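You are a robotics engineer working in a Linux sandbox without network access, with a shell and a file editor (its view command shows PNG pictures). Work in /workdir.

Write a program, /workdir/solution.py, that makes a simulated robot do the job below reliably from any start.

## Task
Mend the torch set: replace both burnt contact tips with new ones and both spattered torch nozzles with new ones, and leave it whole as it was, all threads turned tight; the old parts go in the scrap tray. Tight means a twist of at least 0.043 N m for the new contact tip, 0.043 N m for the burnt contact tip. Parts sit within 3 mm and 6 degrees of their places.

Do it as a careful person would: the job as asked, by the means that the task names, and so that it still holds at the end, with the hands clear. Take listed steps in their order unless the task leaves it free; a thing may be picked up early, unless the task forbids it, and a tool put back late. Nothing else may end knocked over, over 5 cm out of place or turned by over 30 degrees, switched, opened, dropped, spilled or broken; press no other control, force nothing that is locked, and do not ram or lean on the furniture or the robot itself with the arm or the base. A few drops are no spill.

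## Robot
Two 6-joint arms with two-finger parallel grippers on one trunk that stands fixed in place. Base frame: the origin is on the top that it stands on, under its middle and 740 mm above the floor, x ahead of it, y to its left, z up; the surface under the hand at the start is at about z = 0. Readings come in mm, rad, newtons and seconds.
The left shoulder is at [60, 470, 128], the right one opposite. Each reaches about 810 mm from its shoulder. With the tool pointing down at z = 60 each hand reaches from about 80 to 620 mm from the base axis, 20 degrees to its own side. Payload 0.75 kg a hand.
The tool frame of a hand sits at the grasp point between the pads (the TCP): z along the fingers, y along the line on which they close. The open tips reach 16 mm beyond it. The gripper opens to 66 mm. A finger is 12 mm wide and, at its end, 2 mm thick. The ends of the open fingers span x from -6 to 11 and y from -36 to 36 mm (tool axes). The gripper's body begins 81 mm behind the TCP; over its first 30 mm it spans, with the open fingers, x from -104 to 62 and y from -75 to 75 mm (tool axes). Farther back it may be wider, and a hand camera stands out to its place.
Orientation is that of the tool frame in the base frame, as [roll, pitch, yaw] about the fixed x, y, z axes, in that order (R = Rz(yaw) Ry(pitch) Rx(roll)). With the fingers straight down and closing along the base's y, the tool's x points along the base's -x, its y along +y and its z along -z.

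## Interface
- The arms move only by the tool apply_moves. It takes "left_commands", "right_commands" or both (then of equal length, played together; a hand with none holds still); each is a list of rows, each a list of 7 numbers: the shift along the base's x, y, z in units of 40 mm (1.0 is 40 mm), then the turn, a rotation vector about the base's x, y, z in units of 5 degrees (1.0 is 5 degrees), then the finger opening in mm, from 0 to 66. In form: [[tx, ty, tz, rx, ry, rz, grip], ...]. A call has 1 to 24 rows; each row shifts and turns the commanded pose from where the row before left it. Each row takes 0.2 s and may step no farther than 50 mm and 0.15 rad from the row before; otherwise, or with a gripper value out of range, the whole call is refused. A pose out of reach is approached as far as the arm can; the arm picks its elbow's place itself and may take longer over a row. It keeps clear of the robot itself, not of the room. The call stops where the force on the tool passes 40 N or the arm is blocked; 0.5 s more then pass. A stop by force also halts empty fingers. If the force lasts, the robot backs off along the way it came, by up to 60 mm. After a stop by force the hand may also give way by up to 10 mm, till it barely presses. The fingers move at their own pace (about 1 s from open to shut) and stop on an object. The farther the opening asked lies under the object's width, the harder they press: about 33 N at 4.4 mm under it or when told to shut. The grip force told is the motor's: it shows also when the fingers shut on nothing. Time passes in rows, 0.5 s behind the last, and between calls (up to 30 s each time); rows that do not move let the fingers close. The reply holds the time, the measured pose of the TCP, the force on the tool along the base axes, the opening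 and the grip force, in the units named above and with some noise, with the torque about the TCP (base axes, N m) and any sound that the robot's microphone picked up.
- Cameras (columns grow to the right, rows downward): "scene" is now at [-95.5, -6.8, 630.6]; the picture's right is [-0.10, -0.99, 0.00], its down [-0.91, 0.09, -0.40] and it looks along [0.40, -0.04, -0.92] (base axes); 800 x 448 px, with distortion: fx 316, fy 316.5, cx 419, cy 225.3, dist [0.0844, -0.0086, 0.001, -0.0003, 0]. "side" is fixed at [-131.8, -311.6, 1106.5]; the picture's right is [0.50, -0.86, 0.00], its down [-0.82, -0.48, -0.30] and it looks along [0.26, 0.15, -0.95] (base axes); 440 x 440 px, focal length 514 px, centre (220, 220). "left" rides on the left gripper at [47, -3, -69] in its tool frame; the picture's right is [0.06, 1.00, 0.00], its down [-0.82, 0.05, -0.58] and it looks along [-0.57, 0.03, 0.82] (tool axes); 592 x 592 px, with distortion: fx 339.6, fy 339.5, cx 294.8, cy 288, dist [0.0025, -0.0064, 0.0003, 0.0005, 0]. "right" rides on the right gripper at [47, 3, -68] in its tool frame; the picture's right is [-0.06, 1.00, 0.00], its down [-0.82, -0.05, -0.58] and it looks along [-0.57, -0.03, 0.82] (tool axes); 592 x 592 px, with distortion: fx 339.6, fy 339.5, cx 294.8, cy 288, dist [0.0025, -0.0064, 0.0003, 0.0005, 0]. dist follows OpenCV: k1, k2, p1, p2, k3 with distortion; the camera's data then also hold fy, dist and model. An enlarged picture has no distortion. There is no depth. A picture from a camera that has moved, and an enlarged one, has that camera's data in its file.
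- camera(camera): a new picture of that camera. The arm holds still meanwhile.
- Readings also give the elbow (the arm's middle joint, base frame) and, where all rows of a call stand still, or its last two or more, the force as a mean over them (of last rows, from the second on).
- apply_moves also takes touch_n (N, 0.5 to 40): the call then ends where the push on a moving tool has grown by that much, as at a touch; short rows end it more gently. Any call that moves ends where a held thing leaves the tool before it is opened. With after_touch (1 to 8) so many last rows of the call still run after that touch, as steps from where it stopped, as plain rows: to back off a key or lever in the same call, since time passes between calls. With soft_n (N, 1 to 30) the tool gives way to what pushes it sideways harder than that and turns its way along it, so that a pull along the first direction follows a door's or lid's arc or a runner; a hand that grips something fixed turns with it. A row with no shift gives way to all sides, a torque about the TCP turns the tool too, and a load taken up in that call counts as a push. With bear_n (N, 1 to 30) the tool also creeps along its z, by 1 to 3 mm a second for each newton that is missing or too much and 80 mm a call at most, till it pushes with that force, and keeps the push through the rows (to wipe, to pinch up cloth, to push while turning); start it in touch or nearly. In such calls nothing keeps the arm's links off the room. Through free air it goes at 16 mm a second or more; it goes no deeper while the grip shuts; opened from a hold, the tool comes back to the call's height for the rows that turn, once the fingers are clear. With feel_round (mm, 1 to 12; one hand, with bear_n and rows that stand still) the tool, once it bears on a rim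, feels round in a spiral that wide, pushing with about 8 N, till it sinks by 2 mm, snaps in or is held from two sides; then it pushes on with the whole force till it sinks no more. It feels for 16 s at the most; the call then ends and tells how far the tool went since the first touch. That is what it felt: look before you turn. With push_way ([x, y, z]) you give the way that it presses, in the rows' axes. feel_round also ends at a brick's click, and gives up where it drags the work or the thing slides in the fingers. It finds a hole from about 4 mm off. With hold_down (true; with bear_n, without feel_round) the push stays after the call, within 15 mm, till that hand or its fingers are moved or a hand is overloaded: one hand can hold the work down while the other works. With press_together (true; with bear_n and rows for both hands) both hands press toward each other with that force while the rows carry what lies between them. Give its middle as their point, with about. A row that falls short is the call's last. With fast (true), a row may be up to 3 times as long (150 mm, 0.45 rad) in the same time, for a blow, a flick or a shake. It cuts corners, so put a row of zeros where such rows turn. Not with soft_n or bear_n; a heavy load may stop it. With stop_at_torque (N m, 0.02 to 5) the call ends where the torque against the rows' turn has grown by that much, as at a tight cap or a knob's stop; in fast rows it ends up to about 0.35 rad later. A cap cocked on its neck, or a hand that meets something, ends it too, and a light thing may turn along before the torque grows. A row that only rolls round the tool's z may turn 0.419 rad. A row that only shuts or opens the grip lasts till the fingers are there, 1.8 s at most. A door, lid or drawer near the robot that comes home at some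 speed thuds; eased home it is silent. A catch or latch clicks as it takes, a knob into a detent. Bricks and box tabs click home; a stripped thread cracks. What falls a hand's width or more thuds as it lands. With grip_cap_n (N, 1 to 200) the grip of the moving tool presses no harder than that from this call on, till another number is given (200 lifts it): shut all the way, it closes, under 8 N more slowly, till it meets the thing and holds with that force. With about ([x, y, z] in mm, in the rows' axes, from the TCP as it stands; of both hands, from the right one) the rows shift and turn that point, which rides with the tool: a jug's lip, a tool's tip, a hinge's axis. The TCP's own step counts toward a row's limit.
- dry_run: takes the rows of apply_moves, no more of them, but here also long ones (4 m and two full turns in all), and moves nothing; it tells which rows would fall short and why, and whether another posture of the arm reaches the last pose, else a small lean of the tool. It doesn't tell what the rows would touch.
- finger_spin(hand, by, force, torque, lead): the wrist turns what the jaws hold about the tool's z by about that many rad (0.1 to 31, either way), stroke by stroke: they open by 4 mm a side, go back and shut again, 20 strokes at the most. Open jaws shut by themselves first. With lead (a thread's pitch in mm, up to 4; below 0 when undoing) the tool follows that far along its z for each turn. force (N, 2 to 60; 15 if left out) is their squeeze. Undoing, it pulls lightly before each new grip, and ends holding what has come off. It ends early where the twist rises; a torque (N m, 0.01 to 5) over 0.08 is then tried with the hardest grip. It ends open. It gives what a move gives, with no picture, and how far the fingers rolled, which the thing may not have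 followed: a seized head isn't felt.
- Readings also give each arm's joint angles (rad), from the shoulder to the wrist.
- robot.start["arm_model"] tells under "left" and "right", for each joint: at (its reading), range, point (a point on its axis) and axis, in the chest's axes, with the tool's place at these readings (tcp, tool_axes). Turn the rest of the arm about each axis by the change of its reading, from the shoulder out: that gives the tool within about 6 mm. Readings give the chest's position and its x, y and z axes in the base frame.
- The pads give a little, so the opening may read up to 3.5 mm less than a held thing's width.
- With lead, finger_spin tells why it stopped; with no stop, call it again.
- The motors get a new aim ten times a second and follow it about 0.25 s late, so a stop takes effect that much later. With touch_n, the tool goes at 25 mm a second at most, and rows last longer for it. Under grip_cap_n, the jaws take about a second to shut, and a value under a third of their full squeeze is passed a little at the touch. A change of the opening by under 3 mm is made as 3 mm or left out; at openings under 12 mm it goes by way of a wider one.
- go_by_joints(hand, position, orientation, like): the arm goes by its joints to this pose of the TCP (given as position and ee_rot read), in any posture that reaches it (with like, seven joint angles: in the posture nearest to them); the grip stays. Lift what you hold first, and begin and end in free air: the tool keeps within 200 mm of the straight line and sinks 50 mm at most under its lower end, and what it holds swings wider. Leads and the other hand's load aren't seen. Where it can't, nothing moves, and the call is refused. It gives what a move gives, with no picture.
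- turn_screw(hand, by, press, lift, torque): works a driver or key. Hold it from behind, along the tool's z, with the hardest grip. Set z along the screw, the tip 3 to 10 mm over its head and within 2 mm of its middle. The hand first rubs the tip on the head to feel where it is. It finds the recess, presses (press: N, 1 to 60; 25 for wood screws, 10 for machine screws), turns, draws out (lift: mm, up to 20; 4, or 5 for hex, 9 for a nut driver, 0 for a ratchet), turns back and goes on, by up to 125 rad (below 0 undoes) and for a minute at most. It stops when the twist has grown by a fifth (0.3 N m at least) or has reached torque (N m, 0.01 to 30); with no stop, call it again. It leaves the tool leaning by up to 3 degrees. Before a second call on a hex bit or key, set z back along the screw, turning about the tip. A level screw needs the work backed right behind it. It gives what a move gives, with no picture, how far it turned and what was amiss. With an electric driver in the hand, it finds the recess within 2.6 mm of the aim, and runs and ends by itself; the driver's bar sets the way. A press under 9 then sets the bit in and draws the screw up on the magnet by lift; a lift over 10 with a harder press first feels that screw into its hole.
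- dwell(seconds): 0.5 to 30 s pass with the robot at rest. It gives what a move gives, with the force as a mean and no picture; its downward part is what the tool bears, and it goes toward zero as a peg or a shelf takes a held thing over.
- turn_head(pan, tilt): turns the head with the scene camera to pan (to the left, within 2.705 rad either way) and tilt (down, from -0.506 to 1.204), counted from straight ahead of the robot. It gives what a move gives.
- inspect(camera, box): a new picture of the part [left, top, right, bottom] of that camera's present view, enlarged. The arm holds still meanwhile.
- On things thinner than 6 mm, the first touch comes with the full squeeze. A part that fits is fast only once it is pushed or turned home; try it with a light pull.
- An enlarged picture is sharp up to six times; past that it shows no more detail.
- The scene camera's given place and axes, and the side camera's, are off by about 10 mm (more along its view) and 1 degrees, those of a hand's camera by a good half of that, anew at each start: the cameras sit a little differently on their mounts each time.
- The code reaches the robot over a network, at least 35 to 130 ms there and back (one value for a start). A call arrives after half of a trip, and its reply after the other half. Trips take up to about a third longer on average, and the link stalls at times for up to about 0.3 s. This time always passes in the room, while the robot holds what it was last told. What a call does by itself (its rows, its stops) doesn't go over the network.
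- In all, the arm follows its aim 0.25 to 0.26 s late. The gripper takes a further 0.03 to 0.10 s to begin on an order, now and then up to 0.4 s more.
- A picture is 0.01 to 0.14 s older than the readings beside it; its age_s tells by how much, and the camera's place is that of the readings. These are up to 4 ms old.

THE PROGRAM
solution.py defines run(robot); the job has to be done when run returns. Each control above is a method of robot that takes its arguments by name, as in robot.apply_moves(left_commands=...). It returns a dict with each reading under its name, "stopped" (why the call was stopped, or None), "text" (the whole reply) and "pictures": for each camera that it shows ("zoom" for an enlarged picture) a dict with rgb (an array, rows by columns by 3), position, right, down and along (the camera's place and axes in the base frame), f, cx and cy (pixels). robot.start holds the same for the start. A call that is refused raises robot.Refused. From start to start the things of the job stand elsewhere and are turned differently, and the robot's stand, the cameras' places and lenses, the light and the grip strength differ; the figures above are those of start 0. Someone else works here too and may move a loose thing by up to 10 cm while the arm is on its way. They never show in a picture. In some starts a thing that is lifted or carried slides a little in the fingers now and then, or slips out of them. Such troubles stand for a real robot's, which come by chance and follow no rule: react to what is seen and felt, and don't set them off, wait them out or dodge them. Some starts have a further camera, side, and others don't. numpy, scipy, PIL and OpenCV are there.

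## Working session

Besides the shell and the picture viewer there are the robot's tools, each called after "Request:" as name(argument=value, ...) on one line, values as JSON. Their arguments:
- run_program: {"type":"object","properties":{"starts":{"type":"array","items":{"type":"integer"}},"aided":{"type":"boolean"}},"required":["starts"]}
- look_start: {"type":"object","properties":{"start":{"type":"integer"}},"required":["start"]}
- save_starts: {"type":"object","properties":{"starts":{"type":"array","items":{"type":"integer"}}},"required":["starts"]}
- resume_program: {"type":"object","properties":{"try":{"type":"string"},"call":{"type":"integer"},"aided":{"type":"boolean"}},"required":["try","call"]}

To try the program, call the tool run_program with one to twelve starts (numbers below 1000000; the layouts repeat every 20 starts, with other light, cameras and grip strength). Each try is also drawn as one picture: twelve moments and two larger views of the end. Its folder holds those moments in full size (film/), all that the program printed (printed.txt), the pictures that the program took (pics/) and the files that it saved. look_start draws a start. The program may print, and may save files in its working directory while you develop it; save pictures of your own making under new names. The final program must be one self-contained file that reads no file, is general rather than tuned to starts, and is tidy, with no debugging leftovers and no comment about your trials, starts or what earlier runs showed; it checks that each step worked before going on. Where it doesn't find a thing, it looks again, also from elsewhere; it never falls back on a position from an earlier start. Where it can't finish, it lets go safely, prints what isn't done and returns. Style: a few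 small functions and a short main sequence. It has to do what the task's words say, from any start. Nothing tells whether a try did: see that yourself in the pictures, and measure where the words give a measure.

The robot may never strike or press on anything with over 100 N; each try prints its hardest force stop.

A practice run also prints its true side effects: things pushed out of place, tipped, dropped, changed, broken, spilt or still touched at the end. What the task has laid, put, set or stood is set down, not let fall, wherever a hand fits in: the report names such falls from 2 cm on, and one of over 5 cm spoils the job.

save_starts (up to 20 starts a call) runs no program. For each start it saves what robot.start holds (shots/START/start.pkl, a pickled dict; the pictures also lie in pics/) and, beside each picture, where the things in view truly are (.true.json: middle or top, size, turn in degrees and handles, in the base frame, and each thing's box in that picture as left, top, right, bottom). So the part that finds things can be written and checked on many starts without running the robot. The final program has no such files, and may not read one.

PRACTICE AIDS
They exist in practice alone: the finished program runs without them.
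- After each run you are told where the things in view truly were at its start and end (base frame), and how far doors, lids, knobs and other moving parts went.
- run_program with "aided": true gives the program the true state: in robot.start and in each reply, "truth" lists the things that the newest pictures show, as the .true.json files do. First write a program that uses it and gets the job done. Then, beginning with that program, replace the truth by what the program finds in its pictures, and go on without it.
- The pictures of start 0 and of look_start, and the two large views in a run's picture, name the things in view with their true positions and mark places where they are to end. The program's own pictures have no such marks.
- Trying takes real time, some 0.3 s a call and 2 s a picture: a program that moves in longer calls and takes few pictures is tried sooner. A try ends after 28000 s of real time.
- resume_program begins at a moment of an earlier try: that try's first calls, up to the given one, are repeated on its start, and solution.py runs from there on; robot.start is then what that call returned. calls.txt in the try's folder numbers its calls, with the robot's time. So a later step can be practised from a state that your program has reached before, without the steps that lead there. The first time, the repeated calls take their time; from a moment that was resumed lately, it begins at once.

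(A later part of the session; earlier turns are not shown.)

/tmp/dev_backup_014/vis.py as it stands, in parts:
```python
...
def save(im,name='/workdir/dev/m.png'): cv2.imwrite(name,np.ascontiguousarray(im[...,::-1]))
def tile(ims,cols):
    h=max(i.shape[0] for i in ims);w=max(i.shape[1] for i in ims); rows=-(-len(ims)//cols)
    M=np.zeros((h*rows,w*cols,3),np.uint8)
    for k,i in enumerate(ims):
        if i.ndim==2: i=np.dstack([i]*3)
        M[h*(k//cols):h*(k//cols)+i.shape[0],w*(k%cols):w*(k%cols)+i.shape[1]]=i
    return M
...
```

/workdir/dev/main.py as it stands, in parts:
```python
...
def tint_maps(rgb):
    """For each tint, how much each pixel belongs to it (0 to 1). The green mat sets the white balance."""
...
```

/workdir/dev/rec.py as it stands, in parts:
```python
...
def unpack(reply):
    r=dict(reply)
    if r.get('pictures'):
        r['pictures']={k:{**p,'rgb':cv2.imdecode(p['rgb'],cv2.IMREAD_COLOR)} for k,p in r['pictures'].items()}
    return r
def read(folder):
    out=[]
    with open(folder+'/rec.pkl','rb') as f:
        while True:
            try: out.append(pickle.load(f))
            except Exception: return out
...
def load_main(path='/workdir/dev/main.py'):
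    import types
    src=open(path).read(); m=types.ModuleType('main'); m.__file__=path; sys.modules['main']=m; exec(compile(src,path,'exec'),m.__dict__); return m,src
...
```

Request:
run_program(starts=[60,61,62,63,64,65,66,67,84,85,86,87], aided=true)

```text
start 60: the program ran to its end; ended at 502 s after 350 calls; force stops 0; side effects: old nozzle1 on the floor; picture: runs/026_start60/film.png
truly, at the start (base frame, mm): new contact tip middle [266.0, -418.0, 5.0], turned -3.0 degrees; new torch nozzle middle [65.0, -224.0, 13.0], turned 151.0 degrees; new contact tip middle [232.0, -341.0, 5.0], turned 101.0 degrees; new torch nozzle middle [220.0, -262.0, 13.0], turned -6.0 degrees; burnt contact tip middle [147.0, 15.0, 149.0], turned -90.0 degrees; burnt contact tip middle [147.0, -135.0, 149.0], turned -90.0 degrees; spattered torch nozzle middle [147.0, 15.0, 135.0], turned -90.0 degrees; spattered torch nozzle middle [147.0, -135.0, 135.0], turned -90.0 degrees; scrap tray top [24.0, 219.0, 4.0], turned -84.0 degrees; tripod work light middle [99.0, 856.0, -40.0], turned 90.0 degrees
truly, at the end (base frame, mm): new contact tip middle [266.0, -418.0, 5.0], turned -3.0 degrees; new torch nozzle middle [65.0, -224.0, 13.0], turned 151.0 degrees; new contact tip middle [232.0, -341.0, 5.0], turned 101.0 degrees; new torch nozzle middle [220.0, -262.0, 13.0], turned -6.0 degrees; burnt contact tip middle [-11.0, 169.0, 20.0], turned 22.0 degrees; burnt contact tip middle [80.0, 177.0, 20.0], turned -21.0 degrees; spattered torch nozzle middle [29.0, 217.0, 34.0], turned -118.0 degrees; spattered torch nozzle middle [-155.0, -200.0, -727.0], turned 85.0 degrees; scrap tray top [24.0, 219.0, 4.0], turned -84.0 degrees; tripod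 work light middle [99.0, 856.0, -40.0], turned 90.0 degrees
inject 0 0
scrap: dropped on purpose
Not done: an old nozzle has slipped and is not to be found.

start 61: the program ran to its end; ended at 778 s after 487 calls; force stops 0; side effects: none; picture: runs/026_start61/film.png
truly, at the start (base frame, mm): new contact tip middle [133.0, -221.0, 5.0], turned 129.0 degrees; new torch nozzle middle [103.0, -16.0, 13.0], turned -114.0 degrees; new contact tip middle [21.0, -317.0, 5.0], turned -45.0 degrees; new torch nozzle middle [274.0, -13.0, 12.0], turned -23.0 degrees; burnt contact tip middle [197.0, 15.0, 149.0], turned -90.0 degrees; burnt contact tip middle [197.0, -135.0, 149.0], turned -90.0 degrees; spattered torch nozzle middle [197.0, 15.0, 135.0], turned -90.0 degrees; spattered torch nozzle middle [197.0, -135.0, 135.0], turned -90.0 degrees; scrap tray top [177.0, 222.0, 4.0], turned -88.0 degrees; tripod work light middle [149.0, 856.0, -40.0], turned 90.0 degrees; scrap tray middle [177.0, 222.0, 15.0], turned -88.0 degrees
truly, at the end (base frame, mm): new contact tip middle [133.0, -221.0, 5.0], turned 129.0 degrees; new torch nozzle middle [103.0, -16.0, 13.0], turned -114.0 degrees; new contact tip middle [21.0, -317.0, 5.0], turned -45.0 degrees; new torch nozzle middle [273.0, -13.0, 12.0], turned -22.0 degrees; burnt contact tip middle [184.0, 217.0, 20.0], turned 44.0 degrees; burnt contact tip middle [141.0, 173.0, 20.0], turned 100.0 degrees; spattered torch nozzle middle [183.0, 171.0, 34.0], turned -87.0 degrees; spattered torch nozzle middle [226.0, 220.0, 17.0], turned 30.0 degrees; scrap tray top [177.0, 218.0, 4.0], turned -88.0 degrees; tripod work light middle [149.0, 856.0, -40.0], turned 90.0 degrees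; scrap tray middle [177.0, 218.0, 15.0], turned -88.0 degrees
inject 1 0
scrap: dropped on purpose
scrap: the nozzle cannot be taken the right way round

start 62: the program ran to its end; ended at 486 s after 322 calls; force stops 0; side effects: none; picture: runs/026_start62/film.png
truly, at the start (base frame, mm): new contact tip middle [53.0, -249.0, 5.0], turned 101.0 degrees; new torch nozzle middle [115.0, -84.0, 13.0], turned -107.0 degrees; new contact tip middle [40.0, -73.0, 5.0], turned -140.0 degrees; new torch nozzle middle [24.0, -185.0, 13.0], turned -173.0 degrees; burnt contact tip middle [197.0, 15.0, 149.0], turned -90.0 degrees; burnt contact tip middle [197.0, -135.0, 149.0], turned -90.0 degrees; spattered torch nozzle middle [197.0, 15.0, 135.0], turned -90.0 degrees; spattered torch nozzle middle [197.0, -135.0, 135.0], turned -90.0 degrees; scrap tray top [104.0, 196.0, 4.0], turned -67.0 degrees; tripod work light middle [149.0, 856.0, -40.0], turned 90.0 degrees; torch neck leaflet middle [467.0, 9.0, 133.0], turned -81.0 degrees
truly, at the end (base frame, mm): new contact tip middle [53.0, -249.0, 5.0], turned 101.0 degrees; new torch nozzle middle [115.0, -84.0, 13.0], turned -107.0 degrees; new contact tip middle [40.0, -73.0, 5.0], turned -140.0 degrees; new torch nozzle middle [24.0, -185.0, 13.0], turned -173.0 degrees; burnt contact tip middle [171.0, 173.0, 20.0], turned 40.0 degrees; burnt contact tip middle [63.0, 155.0, 9.0], turned 47.0 degrees; spattered torch nozzle middle [95.0, 138.0, 17.0], turned 137.0 degrees; spattered torch nozzle middle [116.0, 199.0, 34.0], turned -134.0 degrees; scrap tray top [104.0, 195.0, 4.0], turned -67.0 degrees; tripod work light middle [149.0, 856.0, -40.0], turned 90.0 degrees
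inject 2 0
scrap: dropped on purpose
Not done: an old nozzle has slipped and is not to be found.

start 63: the program ran to its end; ended at 457 s after 297 calls; force stops 0; side effects: none; picture: runs/026_start63/film.png
truly, at the start (base frame, mm): new contact tip middle [293.0, -127.0, 5.0], turned 169.0 degrees; new torch nozzle middle [83.0, 12.0, 13.0], turned -6.0 degrees; new contact tip middle [94.0, -122.0, 5.0], turned 21.0 degrees; new torch nozzle middle [237.0, -277.0, 13.0], turned 10.0 degrees; burnt contact tip middle [197.0, 65.0, 149.0], turned -90.0 degrees; burnt contact tip middle [197.0, -85.0, 149.0], turned -90.0 degrees; spattered torch nozzle middle [197.0, 65.0, 135.0], turned -90.0 degrees; spattered torch nozzle middle [197.0, -85.0, 135.0], turned -90.0 degrees; scrap tray top [116.0, 259.0, 4.0], turned -79.0 degrees; torch neck leaflet middle [438.0, 83.0, 133.0], turned -90.0 degrees; scrap tray middle [116.0, 259.0, 15.0], turned -79.0 degrees
truly, at the end (base frame, mm): new contact tip middle [293.0, -127.0, 5.0], turned 169.0 degrees; new torch nozzle middle [83.0, 12.0, 13.0], turned -6.0 degrees; new contact tip middle [94.0, -122.0, 5.0], turned 21.0 degrees; new torch nozzle middle [237.0, -277.0, 13.0], turned 10.0 degrees; burnt contact tip middle [130.0, 216.0, 20.0], turned 3.0 degrees; burnt contact tip middle [78.0, 252.0, 20.0], turned -22.0 degrees; spattered torch nozzle middle [85.0, 208.0, 34.0], turned -27.0 degrees; spattered torch nozzle middle [166.0, 269.0, 34.0], turned -149.0 degrees; scrap tray top [116.0, 259.0, 4.0], turned -79.0 degrees; scrap tray middle [116.0, 259.0, 15.0], turned -79.0 degrees; tripod work light middle [149.0, 906.0, -40.0], turned 90.0 degrees
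inject 0 1
scrap: dropped on purpose

start 64: the program ran to its end; ended at 558 s after 370 calls; force stops 0; side effects: old nozzle0 on the floor; picture: runs/026_start64/film.png
truly, at the start (base frame, mm): new contact tip middle [231.0, -53.0, 5.0], turned 154.0 degrees; new torch nozzle middle [150.0, -247.0, 12.0], turned -85.0 degrees; new contact tip middle [34.0, -163.0, 5.0], turned 57.0 degrees; new torch nozzle middle [126.0, -220.0, 12.0], turned -57.0 degrees; burnt contact tip middle [147.0, 15.0, 149.0], turned -90.0 degrees; burnt contact tip middle [147.0, -135.0, 149.0], turned -90.0 degrees; spattered torch nozzle middle [147.0, 15.0, 135.0], turned -90.0 degrees; spattered torch nozzle middle [147.0, -135.0, 135.0], turned -90.0 degrees; scrap tray top [100.0, 203.0, 4.0], turned -63.0 degrees; torch neck leaflet middle [378.0, -167.0, 133.0], turned -95.0 degrees; tripod work light middle [99.0, 856.0, -40.0], turned 90.0 degrees
truly, at the end (base frame, mm): new contact tip middle [231.0, -53.0, 5.0], turned 154.0 degrees; new torch nozzle middle [150.0, -247.0, 12.0], turned -85.0 degrees; new contact tip middle [34.0, -163.0, 5.0], turned 57.0 degrees; new torch nozzle middle [126.0, -220.0, 12.0], turned -57.0 degrees; burnt contact tip middle [81.0, 142.0, 20.0], turned 5.0 degrees; burnt contact tip middle [158.0, 184.0, 20.0], turned 4.0 degrees; spattered torch nozzle middle [404.0, 1288.0, -727.0], turned 64.0 degrees; spattered torch nozzle middle [98.0, 202.0, 34.0], turned -148.0 degrees; scrap tray top [100.0, 202.0, 4.0], turned -63.0 degrees; tripod work light middle [99.0, 856.0, -40.0], turned 90.0 degrees; torch neck leaflet middle [379.0, -168.0, 133.0], turned -96.0 degrees
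inject 1 1
scrap: dropped on purpose
Not done: an old nozzle has slipped and is not to be found.

start 65: the program ran to its end; ended at 523 s after 345 calls; force stops 0; side effects: none; picture: runs/026_start65/film.png
truly, at the start (base frame, mm): new contact tip middle [21.0, -193.0, 5.0], turned 165.0 degrees; new torch nozzle middle [188.0, -84.0, 22.0], turned -75.0 degrees; new contact tip middle [257.0, -277.0, 5.0], turned 17.0 degrees; new torch nozzle middle [59.0, -113.0, 13.0], turned 109.0 degrees; burnt contact tip middle [147.0, 15.0, 149.0], turned -90.0 degrees; burnt contact tip middle [147.0, -135.0, 149.0], turned -90.0 degrees; spattered torch nozzle middle [147.0, 15.0, 135.0], turned -90.0 degrees; spattered torch nozzle middle [147.0, -135.0, 135.0], turned -90.0 degrees; scrap tray top [146.0, 272.0, 4.0], turned -72.0 degrees; scrap tray middle [146.0, 272.0, 15.0], turned -72.0 degrees; tripod work light middle [99.0, 856.0, -40.0], turned 90.0 degrees
truly, at the end (base frame, mm): new contact tip middle [21.0, -193.0, 5.0], turned 165.0 degrees; new torch nozzle middle [188.0, -84.0, 22.0], turned -75.0 degrees; new contact tip middle [257.0, -277.0, 5.0], turned 17.0 degrees; new torch nozzle middle [59.0, -113.0, 13.0], turned 109.0 degrees; burnt contact tip middle [167.0, 232.0, 20.0], turned 21.0 degrees; burnt contact tip middle [150.0, 274.0, 20.0], turned 101.0 degrees; spattered torch nozzle middle [121.0, 219.0, 34.0], turned 37.0 degrees; spattered torch nozzle middle [193.0, 287.0, 34.0], turned 122.0 degrees; scrap tray top [146.0, 272.0, 4.0], turned -72.0 degrees; scrap tray middle [146.0, 272.0, 15.0], turned -72.0 degrees; tripod work light middle [99.0, 856.0, -40.0], turned 90.0 degrees
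inject 2 1
scrap: dropped on purpose

start 66: the program ran to its end; ended at 426 s after 311 calls; force stops 0; side effects: old tip1 was dropped, not set down; picture: runs/026_start66/film.png
truly, at the start (base frame, mm): new contact tip middle [173.0, -243.0, 5.0], turned 24.0 degrees; new torch nozzle middle [222.0, -142.0, 13.0], turned 9.0 degrees; new contact tip middle [3.0, -153.0, 5.0], turned 142.0 degrees; new torch nozzle middle [241.0, -54.0, 13.0], turned 178.0 degrees; burnt contact tip middle [147.0, 15.0, 149.0], turned -90.0 degrees; burnt contact tip middle [147.0, -135.0, 149.0], turned -90.0 degrees; spattered torch nozzle middle [147.0, 15.0, 135.0], turned -90.0 degrees; spattered torch nozzle middle [147.0, -135.0, 135.0], turned -90.0 degrees; scrap tray top [120.0, 234.0, 4.0], turned -80.0 degrees; torch neck leaflet middle [415.0, -98.0, 133.0], turned -81.0 degrees; tripod work light middle [99.0, 856.0, -40.0], turned 90.0 degrees
truly, at the end (base frame, mm): new contact tip middle [173.0, -243.0, 5.0], turned 24.0 degrees; new torch nozzle middle [222.0, -142.0, 13.0], turned 9.0 degrees; new contact tip middle [3.0, -153.0, 5.0], turned 142.0 degrees; new torch nozzle middle [241.0, -54.0, 13.0], turned 178.0 degrees; burnt contact tip middle [147.0, 15.0, 149.0], turned -90.0 degrees; burnt contact tip middle [64.0, -124.0, 5.0], turned -88.0 degrees; spattered torch nozzle middle [90.0, 183.0, 34.0], turned -119.0 degrees; spattered torch nozzle middle [171.0, 243.0, 34.0], turned -120.0 degrees; scrap tray top [120.0, 234.0, 4.0], turned -80.0 degrees; tripod work light middle [99.0, 856.0, -40.0], turned 90.0 degrees; scrap tray middle [120.0, 234.0, 15.0], turned -80.0 degrees
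inject 0 2
scrap: dropped on purpose
scrap: the contact tip is no longer where it was
scrap: the contact tip is no longer where it was
scrap: the contact tip is no longer where it was
scrap: the contact tip is no longer where it was
scrap: the contact tip is no longer where it was
FAILED right contact tip

start 67: the program ran to its end; ended at 538 s after 365 calls; force stops 0; side effects: old tip1 was dropped, not set down; picture: runs/026_start67/film.png
truly, at the start (base frame, mm): new contact tip middle [107.0, -135.0, 5.0], turned -86.0 degrees; new torch nozzle middle [40.0, -166.0, 13.0], turned 66.0 degrees; new contact tip middle [31.0, -299.0, 5.0], turned -2.0 degrees; new torch nozzle middle [32.0, -237.0, 13.0], turned -161.0 degrees; burnt contact tip middle [197.0, 65.0, 149.0], turned -90.0 degrees; burnt contact tip middle [197.0, -85.0, 149.0], turned -90.0 degrees; spattered torch nozzle middle [197.0, 65.0, 135.0], turned -90.0 degrees; spattered torch nozzle middle [197.0, -85.0, 135.0], turned -90.0 degrees; scrap tray top [141.0, 252.0, 4.0], turned -80.0 degrees; scrap tray middle [141.0, 252.0, 15.0], turned -80.0 degrees
truly, at the end (base frame, mm): new contact tip middle [107.0, -135.0, 5.0], turned -86.0 degrees; new torch nozzle middle [40.0, -166.0, 13.0], turned 66.0 degrees; new contact tip middle [31.0, -299.0, 5.0], turned -2.0 degrees; new torch nozzle middle [32.0, -237.0, 13.0], turned -161.0 degrees; burnt contact tip middle [195.0, 215.0, 20.0], turned 159.0 degrees; burnt contact tip middle [151.0, 122.0, 5.0], turned 179.0 degrees; spattered torch nozzle middle [110.0, 199.0, 34.0], turned -122.0 degrees; spattered torch nozzle middle [188.0, 260.0, 34.0], turned -149.0 degrees; scrap tray top [141.0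, 252.0, 4.0], turned -80.0 degrees; scrap tray middle [141.0, 252.0, 15.0], turned -80.0 degrees; tripod work light middle [149.0, 906.0, -40.0], turned 90.0 degrees
inject 1 2
scrap: dropped on purpose
Not done: an old contact tip has slipped and is not to be found.

start 84: the program ran to its end; ended at 466 s after 300 calls; force stops 0; side effects: none; picture: runs/026_start84/film.png
truly, at the start (base frame, mm): new contact tip middle [231.0, -53.0, 5.0], turned 154.0 degrees; new torch nozzle middle [150.0, -246.0, 12.0], turned -85.0 degrees; new contact tip middle [35.0, -163.0, 5.0], turned 57.0 degrees; new torch nozzle middle [126.0, -220.0, 12.0], turned -57.0 degrees; burnt contact tip middle [147.0, 15.0, 149.0], turned -90.0 degrees; burnt contact tip middle [147.0, -135.0, 149.0], turned -90.0 degrees; spattered torch nozzle middle [147.0, 15.0, 135.0], turned -90.0 degrees; spattered torch nozzle middle [147.0, -135.0, 135.0], turned -90.0 degrees; scrap tray top [100.0, 203.0, 4.0], turned -63.0 degrees; torch neck leaflet middle [378.0, -167.0, 133.0], turned -95.0 degrees; tripod work light middle [99.0, 856.0, -40.0], turned 90.0 degrees
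truly, at the end (base frame, mm): new contact tip middle [231.0, -53.0, 5.0], turned 154.0 degrees; new torch nozzle middle [150.0, -246.0, 12.0], turned -85.0 degrees; new contact tip middle [35.0, -163.0, 5.0], turned 57.0 degrees; new torch nozzle middle [126.0, -220.0, 12.0], turned -57.0 degrees; burnt contact tip middle [40.0, 217.0, 20.0], turned 15.0 degrees; burnt contact tip middle [80.0, 137.0, 20.0], turned 95.0 degrees; spattered torch nozzle middle [162.0, 180.0, 34.0], turned -88.0 degrees; spattered torch nozzle middle [98.0, 194.0, 34.0], turned -16.0 degrees; scrap tray top [102.0, 198.0, 4.0], turned -63.0 degrees; torch neck leaflet middle [378.0, -167.0, 133.0], turned -95.0 degrees; tripod work light middle [99.0, 856.0, -40.0], turned 90.0 degrees
inject 0 0
scrap: dropped on purpose

start 85: the program ran to its end; ended at 139 s after 105 calls; force stops 0; side effects: none; picture: runs/026_start85/film.png
truly, at the start (base frame, mm): new contact tip middle [21.0, -193.0, 5.0], turned 165.0 degrees; new torch nozzle middle [188.0, -84.0, 22.0], turned -75.0 degrees; new contact tip middle [257.0, -277.0, 5.0], turned 17.0 degrees; new torch nozzle middle [59.0, -113.0, 13.0], turned 109.0 degrees; burnt contact tip middle [147.0, 15.0, 149.0], turned -90.0 degrees; burnt contact tip middle [147.0, -135.0, 149.0], turned -90.0 degrees; spattered torch nozzle middle [147.0, 15.0, 135.0], turned -90.0 degrees; spattered torch nozzle middle [147.0, -135.0, 135.0], turned -90.0 degrees; scrap tray top [146.0, 272.0, 4.0], turned -72.0 degrees; scrap tray middle [146.0, 272.0, 15.0], turned -72.0 degrees; tripod work light middle [99.0, 856.0, -40.0], turned 90.0 degrees
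truly, at the end (base frame, mm): new contact tip middle [21.0, -193.0, 5.0], turned 165.0 degrees; new torch nozzle middle [188.0, -84.0, 22.0], turned -75.0 degrees; new contact tip middle [257.0, -277.0, 5.0], turned 17.0 degrees; new torch nozzle middle [59.0, -113.0, 13.0], turned 109.0 degrees; burnt contact tip middle [147.0, 15.0, 149.0], turned -90.0 degrees; burnt contact tip middle [147.0, -135.0, 149.0], turned -90.0 degrees; spattered torch nozzle middle [147.0, 15.0, 135.0], turned -90.0 degrees; spattered torch nozzle middle [282.0, 187.0, 12.0], turned 13.0 degrees; scrap tray top [146.0, 272.0, 4.0], turned -72.0 degrees; torch neck leaflet middle [436.0, 63.0, 133.0], turned -78.0 degrees; scrap tray middle [146.0, 272.0, 15.0], turned -72.0 degrees
inject 1 0
scrap: dropped on purpose
scrap: the left arm fell short
scrap: the left arm fell short
scrap: the left arm fell short
scrap: the left arm fell short
scrap: the left arm fell short
FAILED right nozzle
free_hands: the left arm fell short
free_hands: the left arm fell short
free_hands: the left arm fell short
free_hands: the left arm fell short
free_hands: the left arm fell short
free_hands: the left arm fell short

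start 86: the program ran to its end; ended at 517 s after 352 calls; force stops 0; side effects: none; picture: runs/026_start86/film.png
truly, at the start (base frame, mm): new contact tip middle [173.0, -243.0, 5.0], turned 24.0 degrees; new torch nozzle middle [222.0, -142.0, 13.0], turned 9.0 degrees; new contact tip middle [3.0, -153.0, 5.0], turned 142.0 degrees; new torch nozzle middle [241.0, -54.0, 13.0], turned 178.0 degrees; burnt contact tip middle [147.0, 15.0, 149.0], turned -90.0 degrees; burnt contact tip middle [147.0, -135.0, 149.0], turned -90.0 degrees; spattered torch nozzle middle [147.0, 15.0, 135.0], turned -90.0 degrees; spattered torch nozzle middle [147.0, -135.0, 135.0], turned -90.0 degrees; scrap tray top [120.0, 234.0, 4.0], turned -80.0 degrees; torch neck leaflet middle [415.0, -98.0, 133.0], turned -81.0 degrees; tripod work light middle [99.0, 856.0, -40.0], turned 90.0 degrees; scrap tray middle [120.0, 234.0, 15.0], turned -80.0 degrees
truly, at the end (base frame, mm): new contact tip middle [173.0, -243.0, 5.0], turned 24.0 degrees; new torch nozzle middle [222.0, -142.0, 13.0], turned 9.0 degrees; new contact tip middle [3.0, -153.0, 5.0], turned 142.0 degrees; new torch nozzle middle [241.0, -54.0, 13.0], turned 178.0 degrees; burnt contact tip middle [89.0, 182.0, 20.0], turned 160.0 degrees; burnt contact tip middle [82.0, 225.0, 20.0], turned 6.0 degrees; spattered torch nozzle middle [133.0, 190.0, 34.0], turned -89.0 degrees; spattered torch nozzle middle [171.0, 241.0, 34.0], turned -121.0 degrees; scrap tray top [120.0, 234.0, 4.0], turned -80.0 degrees; tripod work light middle [99.0, 856.0, -40.0], turned 90.0 degrees; scrap tray middle [120.0, 234.0, 15.0], turned -80.0 degrees
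inject 2 0
scrap: dropped on purpose

start 87: the program ran to its end; ended at 483 s after 303 calls; force stops 0; side effects: none; picture: runs/026_start87/film.png
truly, at the start (base frame, mm): new contact tip middle [107.0, -135.0, 5.0], turned -86.0 degrees; new torch nozzle middle [40.0, -166.0, 13.0], turned 66.0 degrees; new contact tip middle [31.0, -299.0, 5.0], turned -2.0 degrees; new torch nozzle middle [32.0, -237.0, 13.0], turned -161.0 degrees; burnt contact tip middle [197.0, 65.0, 149.0], turned -90.0 degrees; burnt contact tip middle [197.0, -85.0, 149.0], turned -90.0 degrees; spattered torch nozzle middle [197.0, 65.0, 135.0], turned -90.0 degrees; spattered torch nozzle middle [197.0, -85.0, 135.0], turned -90.0 degrees; scrap tray top [141.0, 252.0, 4.0], turned -80.0 degrees; scrap tray middle [141.0, 252.0, 15.0], turned -80.0 degrees
truly, at the end (base frame, mm): new contact tip middle [107.0, -135.0, 5.0], turned -86.0 degrees; new torch nozzle middle [40.0, -166.0, 13.0], turned 66.0 degrees; new contact tip middle [31.0, -299.0, 5.0], turned -2.0 degrees; new torch nozzle middle [32.0, -237.0, 13.0], turned -161.0 degrees; burnt contact tip middle [197.0, 217.0, 20.0], turned 74.0 degrees; burnt contact tip middle [151.0, 208.0, 20.0], turned -24.0 degrees; spattered torch nozzle middle [110.0, 200.0, 34.0], turned -123.0 degrees; spattered torch nozzle middle [186.0, 260.0, 34.0], turned -148.0 degrees; scrap tray top [141.0, 252.0, 4.0], turned -79.0 degrees; scrap tray middle [141.0, 252.0, 15.0], turned -79.0 degrees; tripod work light middle [149.0, 906.0, -40.0], turned 90.0 degrees
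inject 0 1
scrap: dropped on purpose
```

```bash
cd /workdir/runs; grep -n "dropped\|TROUBLE" 026_start85/log.txt | head -3; awk '$1>=58 && $1<=92' 026_start85/log.txt | grep -v " fit " | cut -c1-230
```

```text
65:59 t91   TROUBLE scrap dropped on purpose
70:65 t97     TROUBLE glide the left arm fell short
73:69 t101    TROUBLE glide the left arm fell short
58 t89    glide l [212.9 155.8 167.9] miss [-1.3 -0.2  2. ] 0.6 dq [-1. -8.  1. -6. -2. -3.] F [-0.1, -0.5, -1.7]
59 t91   TEXT heard: thud
59 t91   TROUBLE scrap dropped on purpose
59 t91  > scrap right nozzle
59 t91   > free_hands 
63 t96    glide l [205.7 122.2 199.4] miss [ 2.1 10.6 -8.9] 0.2 dq [  9. -39.  96. -11. -57. -23.] F [0.3, -0.2, 0.2]
63 t96    > travel left [260. 470. 335.] z [-0.  0. -1.] q [-0.  -0.4  1.6  0.   1.9 -0. ]
65 t97     TROUBLE glide the left arm fell short
65 t97  > scrap right nozzle
65 t97   > free_hands 
69 t101    TROUBLE glide the left arm fell short
69 t101  > scrap right nozzle
69 t101   > free_hands 
73 t106    TROUBLE glide the left arm fell short
73 t106  > scrap right nozzle
73 t106   > free_hands 
77 t110    TROUBLE glide the left arm fell short
77 t110  > scrap right nozzle
77 t110   > free_hands 
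81 t114    TROUBLE glide the left arm fell short
81 t114  > free_hands 
85 t118   TROUBLE glide the left arm fell short
85 t118  > free_hands 
89 t122   TROUBLE glide the left arm fell short
89 t122  > free_hands 
```

```bash
cd /workdir/runs; grep -n "TROUBLE" 026_start66/log.txt | head -3; n=$(grep "TROUBLE" 026_start66/log.txt | head -1 | cut -d' ' -f1); awk -v n=$n '$1>=n-14 && $1<=n' 026_start66/log.txt | cut -c1-200; echo; grep -n "> search" 026_start67/log.txt
```

```text
183:173 t266   TROUBLE scrap dropped on purpose
229:198 t293    TROUBLE pick the contact tip is no longer where it was
276:224 t322    TROUBLE pick the contact tip is no longer where it was
159 t243   > travel left [ 145.  -110.4  202. ] z [-0.2 -0.5 -0.8] q [-1.3  0.5  1.1 -0.3  1.1  0.7]
162 t251    glide l [ 145.  -110.4  202. ] miss [ 0.5 -0.1  1.2] 0.2 dq [ 0.  1. -5.  2.  4.  1.] F [-0.4, -1.5, 0.1]
163 t251   fit 0.88 [-0.5  0.1  0.2  0.2  0.   0.2] at [ 145.4 -111.   203.4]
163 t251   learn left err [  9.5   0.3  -0.7 -39.3   8.3  27.6] [-9.7  0.6  1.1] res [1.8, 1.6, 0.8, 0.7, 0.1]
163 t251   > grab 
165 t254    glide l [ 138.9 -126.9  177. ] miss [-1.3  1.2 -0.6] 0.2 dq [-1. -3.  6. -0.  1. -0.] F [-0.9, 2.7, -1.4]
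166 t256    glide l [ 138.9 -126.9  177. ] miss [ 0.7 -0.5 -1.2] 0.2 dq [ 0.  2.  1.  1. -4. -2.] F [-0.5, 0.7, -1.6]
167 t257    glide l [ 138.9 -126.9  177. ] miss [0.4 0.1 2.6] 0.3 dq [-0. -4. -2.  3.  1. -0.] F [0.6, -1.3, -0.2]
168 t258    glide l [ 138.9 -126.9  177. ] miss [ 0.3  0.2 -1.5] 0.3 dq [ 0.  3. -2.  3.  3. -1.] F [-0.4, 2.2, -1.5]
169 t260    glide l [ 138.9 -126.9  177. ] miss [ 0.3 -0.6 -0.8] 0.1 dq [-1.  2. -0.  2. -3. -1.] F [0.0, -1.2, -0.2]
170 t262    glide l [ 136.1 -134.6  165.2] miss [-0.6 -0.5 -0.2] 0.2 dq [-1.  0.  1. -0. -3. -3.] F [-0.4, -0.9, -0.7]
171 t263    shut w 8.5 f 32.9 p [ 135.7 -135.1  165.1]
172 t265    glide l [ 136.1 -134.6  194.2] miss [ 1.8  0.1 -1.9] 0.3 dq [ 2.  2.  2.  4. -2. -1.] F [-0.1, 1.7, -1.4]
173 t266   TEXT heard: thud
173 t266   TROUBLE scrap dropped on purpose
173 t266  > scrap right contact tip
173 t266   > free_hands 

214:198 t304   > search 
```

```bash
cd /workdir/dev; cat > t54.py <<'E'
import rec,sys,numpy as np
old=rec.read('/workdir/runs/'+sys.argv[1])
for n in range(int(sys.argv[2]),int(sys.argv[3])+1):
    nm,k,r=old[n]
    kk={a:(np.round(np.sum(v,0),2).tolist(),len(v)) if 'commands' in a else v for a,v in k.items()}
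    print(n,nm,kk)
    t=r.get('text',r.get('refused',''))
    print('    ',' | '.join(l for l in t.split('\n') if not l.startswith(('right','chest','head','left_g','left_ft','left_c','left_w')))[:600])
E
python3 t54.py 026_start85 57 69; sed -n '183,229p' /workdir/runs/026_start66/log.txt | cut -c1-200
```

```text
57 go_by_joints {'hand': 'left', 'position': [225.61014934337203, 145.6597094718146, 186.15988594673874], 'like': [1.296257762473607, 0.48292700789753945, 0.0, 1.2464162217307666, -0.44065883461193533, 2.14586367318918, -0.5607857572066649], 'orientation': [3.099638640664714, -0.8443927678104562, 1.4025294264043886]}
     time: 87.8 | left_position: [226.6, 143.1, 169.8] | left_ee_rot: [3.133, -0.876, 1.384] | left_joint angles: [1.292, 0.527, 0.0, 1.244, -0.433, 2.143, -0.559] | left_elbow: [116.1, 274.8, 357.0]
58 apply_moves {'left_commands': ([0.01, 0.0, -0.37, -0.34, -0.11, 0.01, 0.0], 4)}
     time: 89.2 | left_position: [224.1, 145.4, 162.5] | left_ee_rot: [3.101, -0.833, 1.403] | left_joint angles: [1.297, 0.494, 0.0, 1.304, -0.415, 2.077, -0.524] | left_elbow: [113.0, 282.9, 364.0] | left joints allow a turn about the tool's z of: [2.443, -3.491]
59 apply_moves {'left_commands': ([0.0, 0.0, 0.0, -0.0, -0.0, -0.0, 66.0], 1)}
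     time: 90.7 | left_position: [224.2, 145.5, 162.6] | left_ee_rot: [3.101, -0.834, 1.403] | left_mean force: [-0.09, -0.7, 0.01] | left_joint angles: [1.297, 0.494, 0.0, 1.304, -0.415, 2.077, -0.524] | left_elbow: [113.0, 282.9, 364.0] | left joints allow a turn about the tool's z of: [2.443, -3.491] | heard: thud
60 dwell {'seconds': 1}
     time: 92.3 | left_position: [224.2, 145.6, 162.7] | left_ee_rot: [3.101, -0.834, 1.403] | left_mean force: [0.27, -0.37, -0.24] | left_joint angles: [1.297, 0.494, 0.0, 1.304, -0.415, 2.077, -0.524] | left_elbow: [113.0, 282.9, 364.0]
61 apply_moves {'left_commands': ([0.0, 0.0, 0.0, -0.0, -0.0, -0.0, 66.0], 1)}
     time: 93.1 | left_position: [224.2, 145.6, 162.8] | left_ee_rot: [3.101, -0.834, 1.403] | left_mean force: [-0.1, -0.57, -0.19] | left_joint angles: [1.297, 0.494, 0.0, 1.304, -0.415, 2.077, -0.524] | left_elbow: [113.0, 282.9, 364.0] | left joints allow a turn about the tool's z of: [2.443, -3.491]
62 apply_moves {'left_commands': ([-0.19, -0.81, 0.82, -0.13, 0.0, 0.03, 594.0], 9)}
     time: 94.7 | left_position: [220.3, 122.9, 183.1] | left_ee_rot: [3.096, -0.836, 1.41] | left_joint angles: [1.318, 0.56, 0.0, 1.122, -0.433, 2.19, -0.553] | left_elbow: [113.0, 267.0, 349.8] | left hand out of reach, approached as far as the arm can: row 5 (row 5: joint 5 at its end (1 is at the shoulder); short by 6.0 mm and 0.0 rad) | left joints allow a turn about the tool's z of: [2.443, -3.491]
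63 go_by_joints {'hand': 'left', 'position': [220.4486146429372, 123.95069534446486, 194.9955545204858], 'like': [1.3163612335813077, 0.5330027666291711, 0.0, 1.1158558106423133, -0.4335983676471181, 2.192904239594687, -0.5528466221747823], 'orientation': [3.0745099379394243, -0.8074909717116413, 1.4268885081865323]}
     time: 95.6 | left_position: [220.3, 122.6, 183.2] | left_ee_rot: [3.094, -0.834, 1.41] | left_joint angles: [1.318, 0.56, 0.0, 1.121, -0.433, 2.19, -0.553] | left_elbow: [113.0, 267.0, 349.8]
64 apply_moves {'left_commands': ([-0.0, 0.01, 0.62, -0.02, -0.03, -0.01, 264.0], 4)}
     time: 96.5 | left_position: [220.3, 122.7, 183.4] | left_ee_rot: [3.094, -0.834, 1.41] | left_joint angles: [1.318, 0.56, 0.0, 1.121, -0.433, 2.19, -0.555] | left_elbow: [113.0, 267.0, 349.8] | left hand out of reach, approached as far as the arm can: row 1 (row 1: joint 5 at its end (1 is at the shoulder); short by 33.0 mm and 0.017 rad) | left joints allow a turn about the tool's z of: [2.443, -3.491]
65 go_by_joints {'hand': 'left', 'position': [220.44898875113657, 123.75838784408091, 195.29645586168718], 'like': [1.316955811079505, 0.5318365458243954, 0.0, 1.1159083163619092, -0.43429390408871227, 2.191416312452062, -0.553138712092275], 'orientation': [3.0725746567283667, -0.8054897909768362, 1.4268116883070694]}
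     time: 97.3 | left_position: [220.4, 122.6, 183.5] | left_ee_rot: [3.094, -0.834, 1.41] | left_joint angles: [1.318, 0.56, 0.0, 1.121, -0.433, 2.19, -0.555] | left_elbow: [113.0, 267.2, 351.0]
66 dwell {'seconds': 1}
     time: 98.9 | left_position: [220.4, 122.7, 183.6] | left_ee_rot: [3.094, -0.834, 1.41] | left_mean force: [0.33, -2.03, 0.01] | left_joint angles: [1.318, 0.56, 0.0, 1.122, -0.433, 2.19, -0.555] | left_elbow: [113.0, 267.2, 351.0]
67 apply_moves {'left_commands': ([0.0, 0.0, 0.0, 0.0, 0.0, -0.0, 66.0], 1)}
     time: 99.8 | left_position: [220.4, 122.7, 183.6] | left_ee_rot: [3.094, -0.832, 1.41] | left_mean force: [0.21, -2.1, 0.01] | left_joint angles: [1.318, 0.559, 0.0, 1.122, -0.433, 2.19, -0.555] | left_elbow: [113.0, 267.2, 351.0] | left joints allow a turn about the tool's z of: [2.443, -3.491]
68 apply_moves {'left_commands': ([-0.16, -0.8, 0.78, -0.03, -0.02, 0.01, 594.0], 9)}
     time: 100.6 | left_position: [220.3, 122.3, 184.1] | left_ee_rot: [3.093, -0.831, 1.41] | left_joint angles: [1.318, 0.559, 0.0, 1.121, -0.433, 2.19, -0.555] | left_elbow: [113.0, 267.2, 351.0] | left hand out of reach, approached as far as the arm can: row 1 (row 1: joint 5 at its end (1 is at the shoulder); short by 6.0 mm and 0.017 rad) | left joints allow a turn about the tool's z of: [2.443, -3.491]
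69 go_by_joints {'hand': 'left', 'position': [220.4443050533858, 123.38045734258753, 196.00616276883716], 'like': [1.3171880958994835, 0.5310550779177202, 0.0, 1.1134357815877012, -0.43420171696908233, 2.191386888582796, -0.5538962615784276], 'orientation': [3.0716508743961057, -0.8024818360593662, 1.426714885865785]}
     time: 101.4 | left_position: [220.3, 122.0, 184.5] | left_ee_rot: [3.093, -0.829, 1.412] | left_joint angles: [1.318, 0.559, 0.0, 1.117, -0.433, 2.19, -0.555] | left_elbow: [113.0, 267.2, 351.0]
173 t266   TROUBLE scrap dropped on purpose
173 t266  > scrap right contact tip
173 t266   > free_hands 
176 t271    glide l [ 145.4 -110.4  230.1] miss [ 0.   0.7 -0.5] 0.2 dq [ 1. -0.  1. -2.  3.  4.] F [0.3, -0.1, -0.4]
176 t271    > travel left [260. 470. 335.] z [-0.  0. -1.] q [-0.  -0.4  1.6  0.   1.9 -0. ]
179 t278     glide l [260. 470. 335.] miss [-0.9  0.6  0.3] 0.3 dq [-2. -4.  2.  6. -0. -2.] F [0.0, 0.1, 0.1]
179 t278   > survey 
180 t278    fit 0.69 [ 6.1 -0.3 -0.  -0.   0.   0.2] at [114.6 234.1  -0. ]
180 t278    fit 0.77 [-1.1 -2.6 -0.   0.  -0.   0.3] at [  87.6 -321.2   -0. ]
182 t278    fit 0.73 [ 0.5 -1.8 -2.8  1.7 -2.9 -0. ] at [ 210.5 -144.2   10.7]
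182 t278    fit 0.98 [-0.8 -1.3  3.2 -1.3 -1.4 -0. ] at [ 210.3 -144.6   11.2]
183 t278    fit 0.98 [ 0.  -2.4 -1.   0.6 -2.8 -0. ] at [230.1 -56.4  10.1]
183 t278    fit 0.67 [-0.4 -1.8  1.6 -4.8 -5.   0. ] at [229.7 -57.   10.7]
184 t278    fit 0.82 [ 1.3 -1.5  0.4 -5.9  0.9  0. ] at [  -7.7 -155.6    3.5]
184 t278    fit 0.95 [-1.2 -0.9 -0.9  2.   1.4 -0. ] at [  -8.  -155.3    4.1]
185 t278    fit 0.95 [ 0.1  0.6 -1.5  1.2  2.7  0. ] at [ 160.8 -244.2    5.6]
185 t278    fit 0.76 [ 0.1  0.3  1.4 -2.1  2.5 -0. ] at [ 161.  -244.4    5.3]
185 t278   survey tray [114.6 234.1  -0. ] holder [  87.6 -321.2   -0. ] leaflet [ 309.7 -113.2    0. ] n[ 209.6 -144.3   12.5][ 0.2 -1.   0. ] n[229.1 -56.3  11.9][ 0.  1. -0.] c[  -8.2 -155.     5. 
186 t278   fit 0.26 [ 0.1  0.1  1.3  0.  -0.1  0. ] at [ 135.4 -136.8  152.3]
186 t278   check right contact tip old False
186 t278   > search 
188 t278    fit 0.08 [ 0.9  0.1 -1.4  0.2 -1.  -0. ] at [213.6 537.9   5.1]
188 t278    fit 0.10 [-0.9  0.1  1.3 -0.1 -0.9  0. ] at [213.7 537.9   5.1]
188 t278    fit 0.07 [-3.1  5.7  0.5  0.1  0.   0. ] at [206.3 533.1  16.5]
188 t278    fit 0.00 [0. 0. 0. 0. 0. 0.] at [209.4 527.4  16. ]
189 t278    fit 0.00 [0. 0. 0. 0. 0. 0.] at [-109.1  485.7    5. ]
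189 t278    fit 0.00 [0. 0. 0. 0. 0. 0.] at [-109.1  485.7    5. ]
189 t278    fit 0.00 [0. 0. 0. 0. 0. 0.] at [-108.9  477.1   16. ]
189 t278    fit 0.00 [0. 0. 0. 0. 0. 0.] at [-108.9  477.1   16. ]
190 t278    fit 0.21 [-12.9  -2.4   6.5   0.1  -0.4   0. ] at [-92.1 462.3   2.6]
190 t278    fit 0.20 [12.8 -2.4  9.  -0.2 -0.4 -0. ] at [-107.5  462.4    2.6]
190 t278    fit 0.00 [0. 0. 0. 0. 0. 0.] at [-98.5 466.7  16. ]
190 t278    fit 0.00 [0. 0. 0. 0. 0. 0.] at [-98.5 466.7  16. ]
191 t278    fit 0.00 [-0.7 -0.1 -0.   0.1 -0.3 -0. ] at [  78.  -475.3    4.9]
191 t278    fit 0.00 [ 0.7 -0.2 -0.4 -0.1 -0.2  0. ] at [  77.5 -475.2    4.8]
191 t278    fit 0.00 [-2.8  0.1  0.2 -0.  -0.1 -0. ] at [  77.4 -468.    16.2]
191 t278    fit 0.00 [-0.  0.  0.  0. -0.  0.] at [  74.7 -467.4   16. ]
192 t278    fit 0.87 [-0.3 -0.5 -2.   2.1  1.1 -0. ] at [  53.2 -126.6    4.5]
192 t278    fit 0.59 [ 0.1 -0.1 -0.7  0.1  1.6 -0. ] at [  55.9 -126.4    4.9]
192 t278   > search 
193 t278   plan room 3.1 left [  53.1 -126.5    5. ] toolz [ 0.  -0.2 -1. ] w 10 o 24 skew 15 cost 1.0
193 t278   > pick 
194 t285    > travel left [  58.5 -115.6   63.1] z [ 0.  -0.2 -1. ] q [-1.6  0.8  0.9  0.1  1.3 -1.9]
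197 t293     glide l [  58.5 -115.6   63.1] miss [-0.7  1.2 -1.2] 0.4 dq [-1. -1.  5.  0.  0. -6.] F [0.1, -0.3, -0.1]
198 t293    fit 0.25 [ 0.1 -2.9  0.4 -0.8  0.6  0. ] at [  53.4 -126.3    2. ]
198 t293    fit 0.12 [-0.5  0.4  1.6  0.1 -0.1 -0. ] at [  51.5 -126.     5.5]
198 t293    TROUBLE pick the contact tip is no longer where it was
```

```bash
cd /workdir/dev; cat show.py | head -30; python3 show.py 026_start66 192 198; cp m.png m1.png; sed -n '205,290p' /workdir/runs/026_start67/log.txt | grep -v "glide" | awk '{ if ($3=="fit" && $4<0.4) next; print }' | cut -c1-160
```

```text
"""replay a try and draw the fits made at the given call numbers"""
import rec,sys,numpy as np,cv2,glob,os
from vis import save,tile
def show(folder,ns,size=300,path=None,pick=None,cols=4):
    ims=[]
    def entry(m,R):
        f=m.fit
        def fit(views,body,T,*a,**k):
            r=f(views,body,T,*a,**k)
            if R.n in ns and (pick is None or pick(body)):
                for v in views:
                    im=np.clip(255*(v.rgb/255)**.75,0,255).astype(np.uint8); uv=v.project(np.vstack([c for c,_ in m.placed(r[0],body)]))
                    lo=np.maximum(uv.min(0)-25,0); hi=np.minimum(uv.max(0)+25,im.shape[1::-1]); c=(lo+hi)/2; h=max(hi-lo)/2
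                    sc=size/(2*h); M=np.array([[sc,0,size/2-sc*c[0]],[0,sc,size/2-sc*c[1]]]); out=cv2.warpAffine(im,M,(size,size),flags=cv2.INTER_CUBIC)
                    p,n,t=m.outline(v,body,r[0])
                    for u in v.project(m.moved(r[0],p))@M[:,:2].T+M[:,2]: cv2.circle(out,tuple(np.int32(u+.5)),1,(0,255,0),-1)
                    cv2.putText(out,f'{R.n} {r[1]:.2f}',(3,14),0,.5,(255,255,0),1); ims.append(out)
            if R.n>max(ns): raise rec.Done
            return r
        m.fit=fit; m.run(R)
    rec.go(None,entry,folder,10**6,'/workdir/dev/tmp',path or folder+'/main_copy.py')
    save(tile(ims,min(cols,len(ims))))
if __name__=='__main__':
    show(f'/workdir/runs/{sys.argv[1]}',[int(x) for x in sys.argv[2:]])
195 t304    fit 0.67 [ 2.  -4.  -3.   1.4 -3.  -0. ] at [  38.8 -171.     8.5]
195 t304    fit 1.00 [-1.9 -3.5  3.5 -1.3 -2.8  0. ] at [  39.3 -171.1    9. ]
196 t304    fit 0.75 [-1.4 -0.3 -0.5  3.6 -3.7 -0. ] at [  31.6 -303.5    4.7]
196 t304    fit 0.94 [ 1.4 -0.4  0.5 -3.  -3.3  0. ] at [  31.6 -303.6    4.6]
197 t304    fit 0.81 [ 0.8  0.2  0.8 -2.  -4.3 -0. ] at [ 105.  -138.8    5.2]
197 t304    fit 0.98 [-1.   0.6 -0.9  2.9 -3.7  0. ] at [ 104.8 -138.7    5.6]
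197 t304   survey tray [140.9 249.9  -0. ] holder [ 150.3 -276.2   -0. ] leaflet [367.7  88.5   0. ] n[  31.2 -241.4   12.4][-0.3  0.9 -0. ] n[  38.5 -170.2   1
198 t304   check right contact tip old False
198 t304   > search 
200 t304    fit 0.62 [  0.9  -0.6  -0.9   0.1 -10.6   0. ] at [147.4 118.8   4.4]
206 t304    > travel right [ 281.5 -198.5  202.6] z [ 0.   0.7 -0.7] q [ 0.6 -0.3  2.2  0.8  1.   1.8]
212 t317    fit 0.59 [-1.4  0.1  0.  -0.6 -0.5 -0. ] at [146.9 118.4   5.1]
212 t317    fit 0.52 [ 1.9  0.9 -0.9  6.9 -3.8  0. ] at [147.4 119.2   5.9]
216 t317    fit 0.53 [-4.1  1.3  1.3  6.6 11.3 -0. ] at [ 78.2 140.8   6.3]
216 t317    fit 0.48 [ 2.5  1.6 -4.6 -6.  10.3  0. ] at [ 74.7 139.8   6.6]
217 t317    > travel right [ 260. -470.  335.] z [-0.  0. -1.] q [ 0.  -0.5  1.7 -0.   1.9  0. ]
220 t325    > travel left [304.4 185.2 198.4] z [-0.2 -0.7 -0.7] q [-0.5 -0.   1.9 -0.8  1.3 -1.4]
227 t331    fit 0.54 [-0.4  1.7 -0.1  0.7  9.7 -0. ] at [148.7 116.7   6.7]Traceback (most recent call last):
  File "/workdir/dev/show.py", line 24, in <module>
    show(f'/workdir/runs/{sys.argv[1]}',[int(x) for x in sys.argv[2:]])
    ~~~~^^^^^^^^^^^^^^^^^^^^^^^^^^^^^^^^^^^^^^^^^^^^^^^^^^^^^^^^^^^^^^^
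  File "/workdir/dev/show.py", line 22, in show
    save(tile(ims,min(cols,len(ims))))
         ~~~~^^^^^^^^^^^^^^^^^^^^^^^^
  File "/workdir/dev/vis.py", line 25, in tile
    h=max(i.shape[0] for i in ims);w=max(i.shape[1] for i in ims); rows=-(-len(ims)//cols)
ValueError: max() iterable argument is empty
```

View /workdir/dev/m1.png

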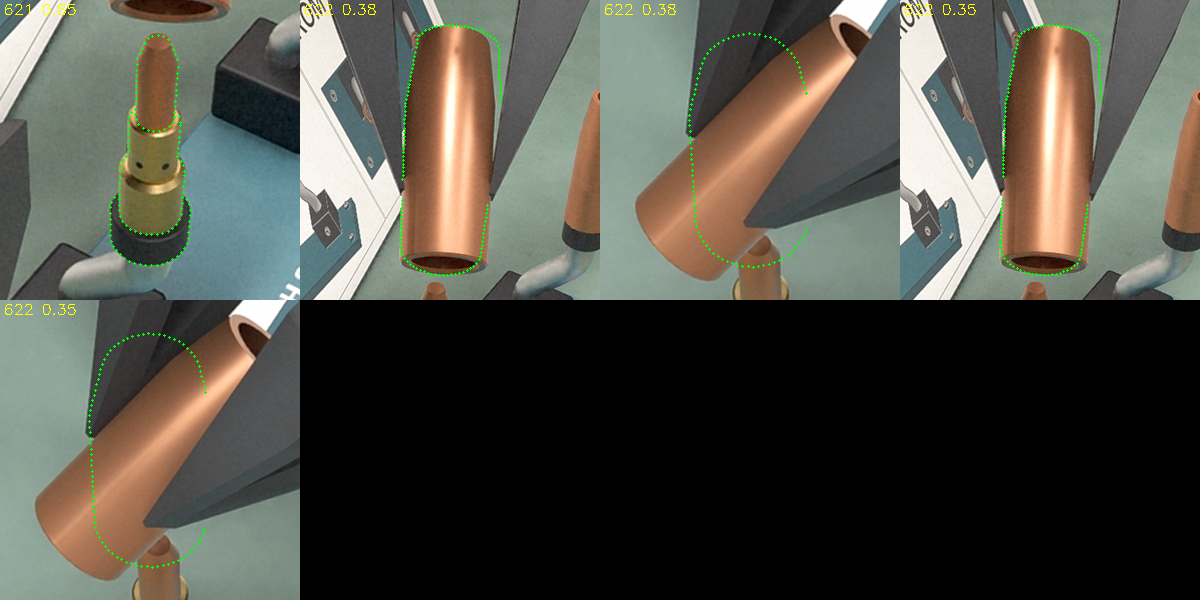

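```bash
cd /workdir/dev; cat > t55.py <<'E'
import rec,sys,numpy as np,cv2
from vis import save,tile
m,_=rec.load_main()
ims=[]
for f,n in (('026_start66',192),('026_start66',198),('026_start67',200),('026_start67',212),('026_start67',227)):
    nm,k,r=rec.read('/workdir/runs/'+f)[n]; r=rec.unpack(r); p=list(r['pictures'].values())[0]
    rgb=p['rgb']; t=m.tint_maps(rgb.astype(np.float32))
    h,w=rgb.shape[:2]; s=min(h,w); c=lambda a:cv2.resize(a[(h-s)//2:(h+s)//2,(w-s)//2:(w+s)//2],(250,250))
    ims.append(np.vstack([c(rgb),c(np.uint8(np.dstack([t[m.COPPER],t[m.DARK],t[m.DARK]])*255))]))
save(tile(ims,5))
E
python3 t55.py
```

```text
(no output)
```

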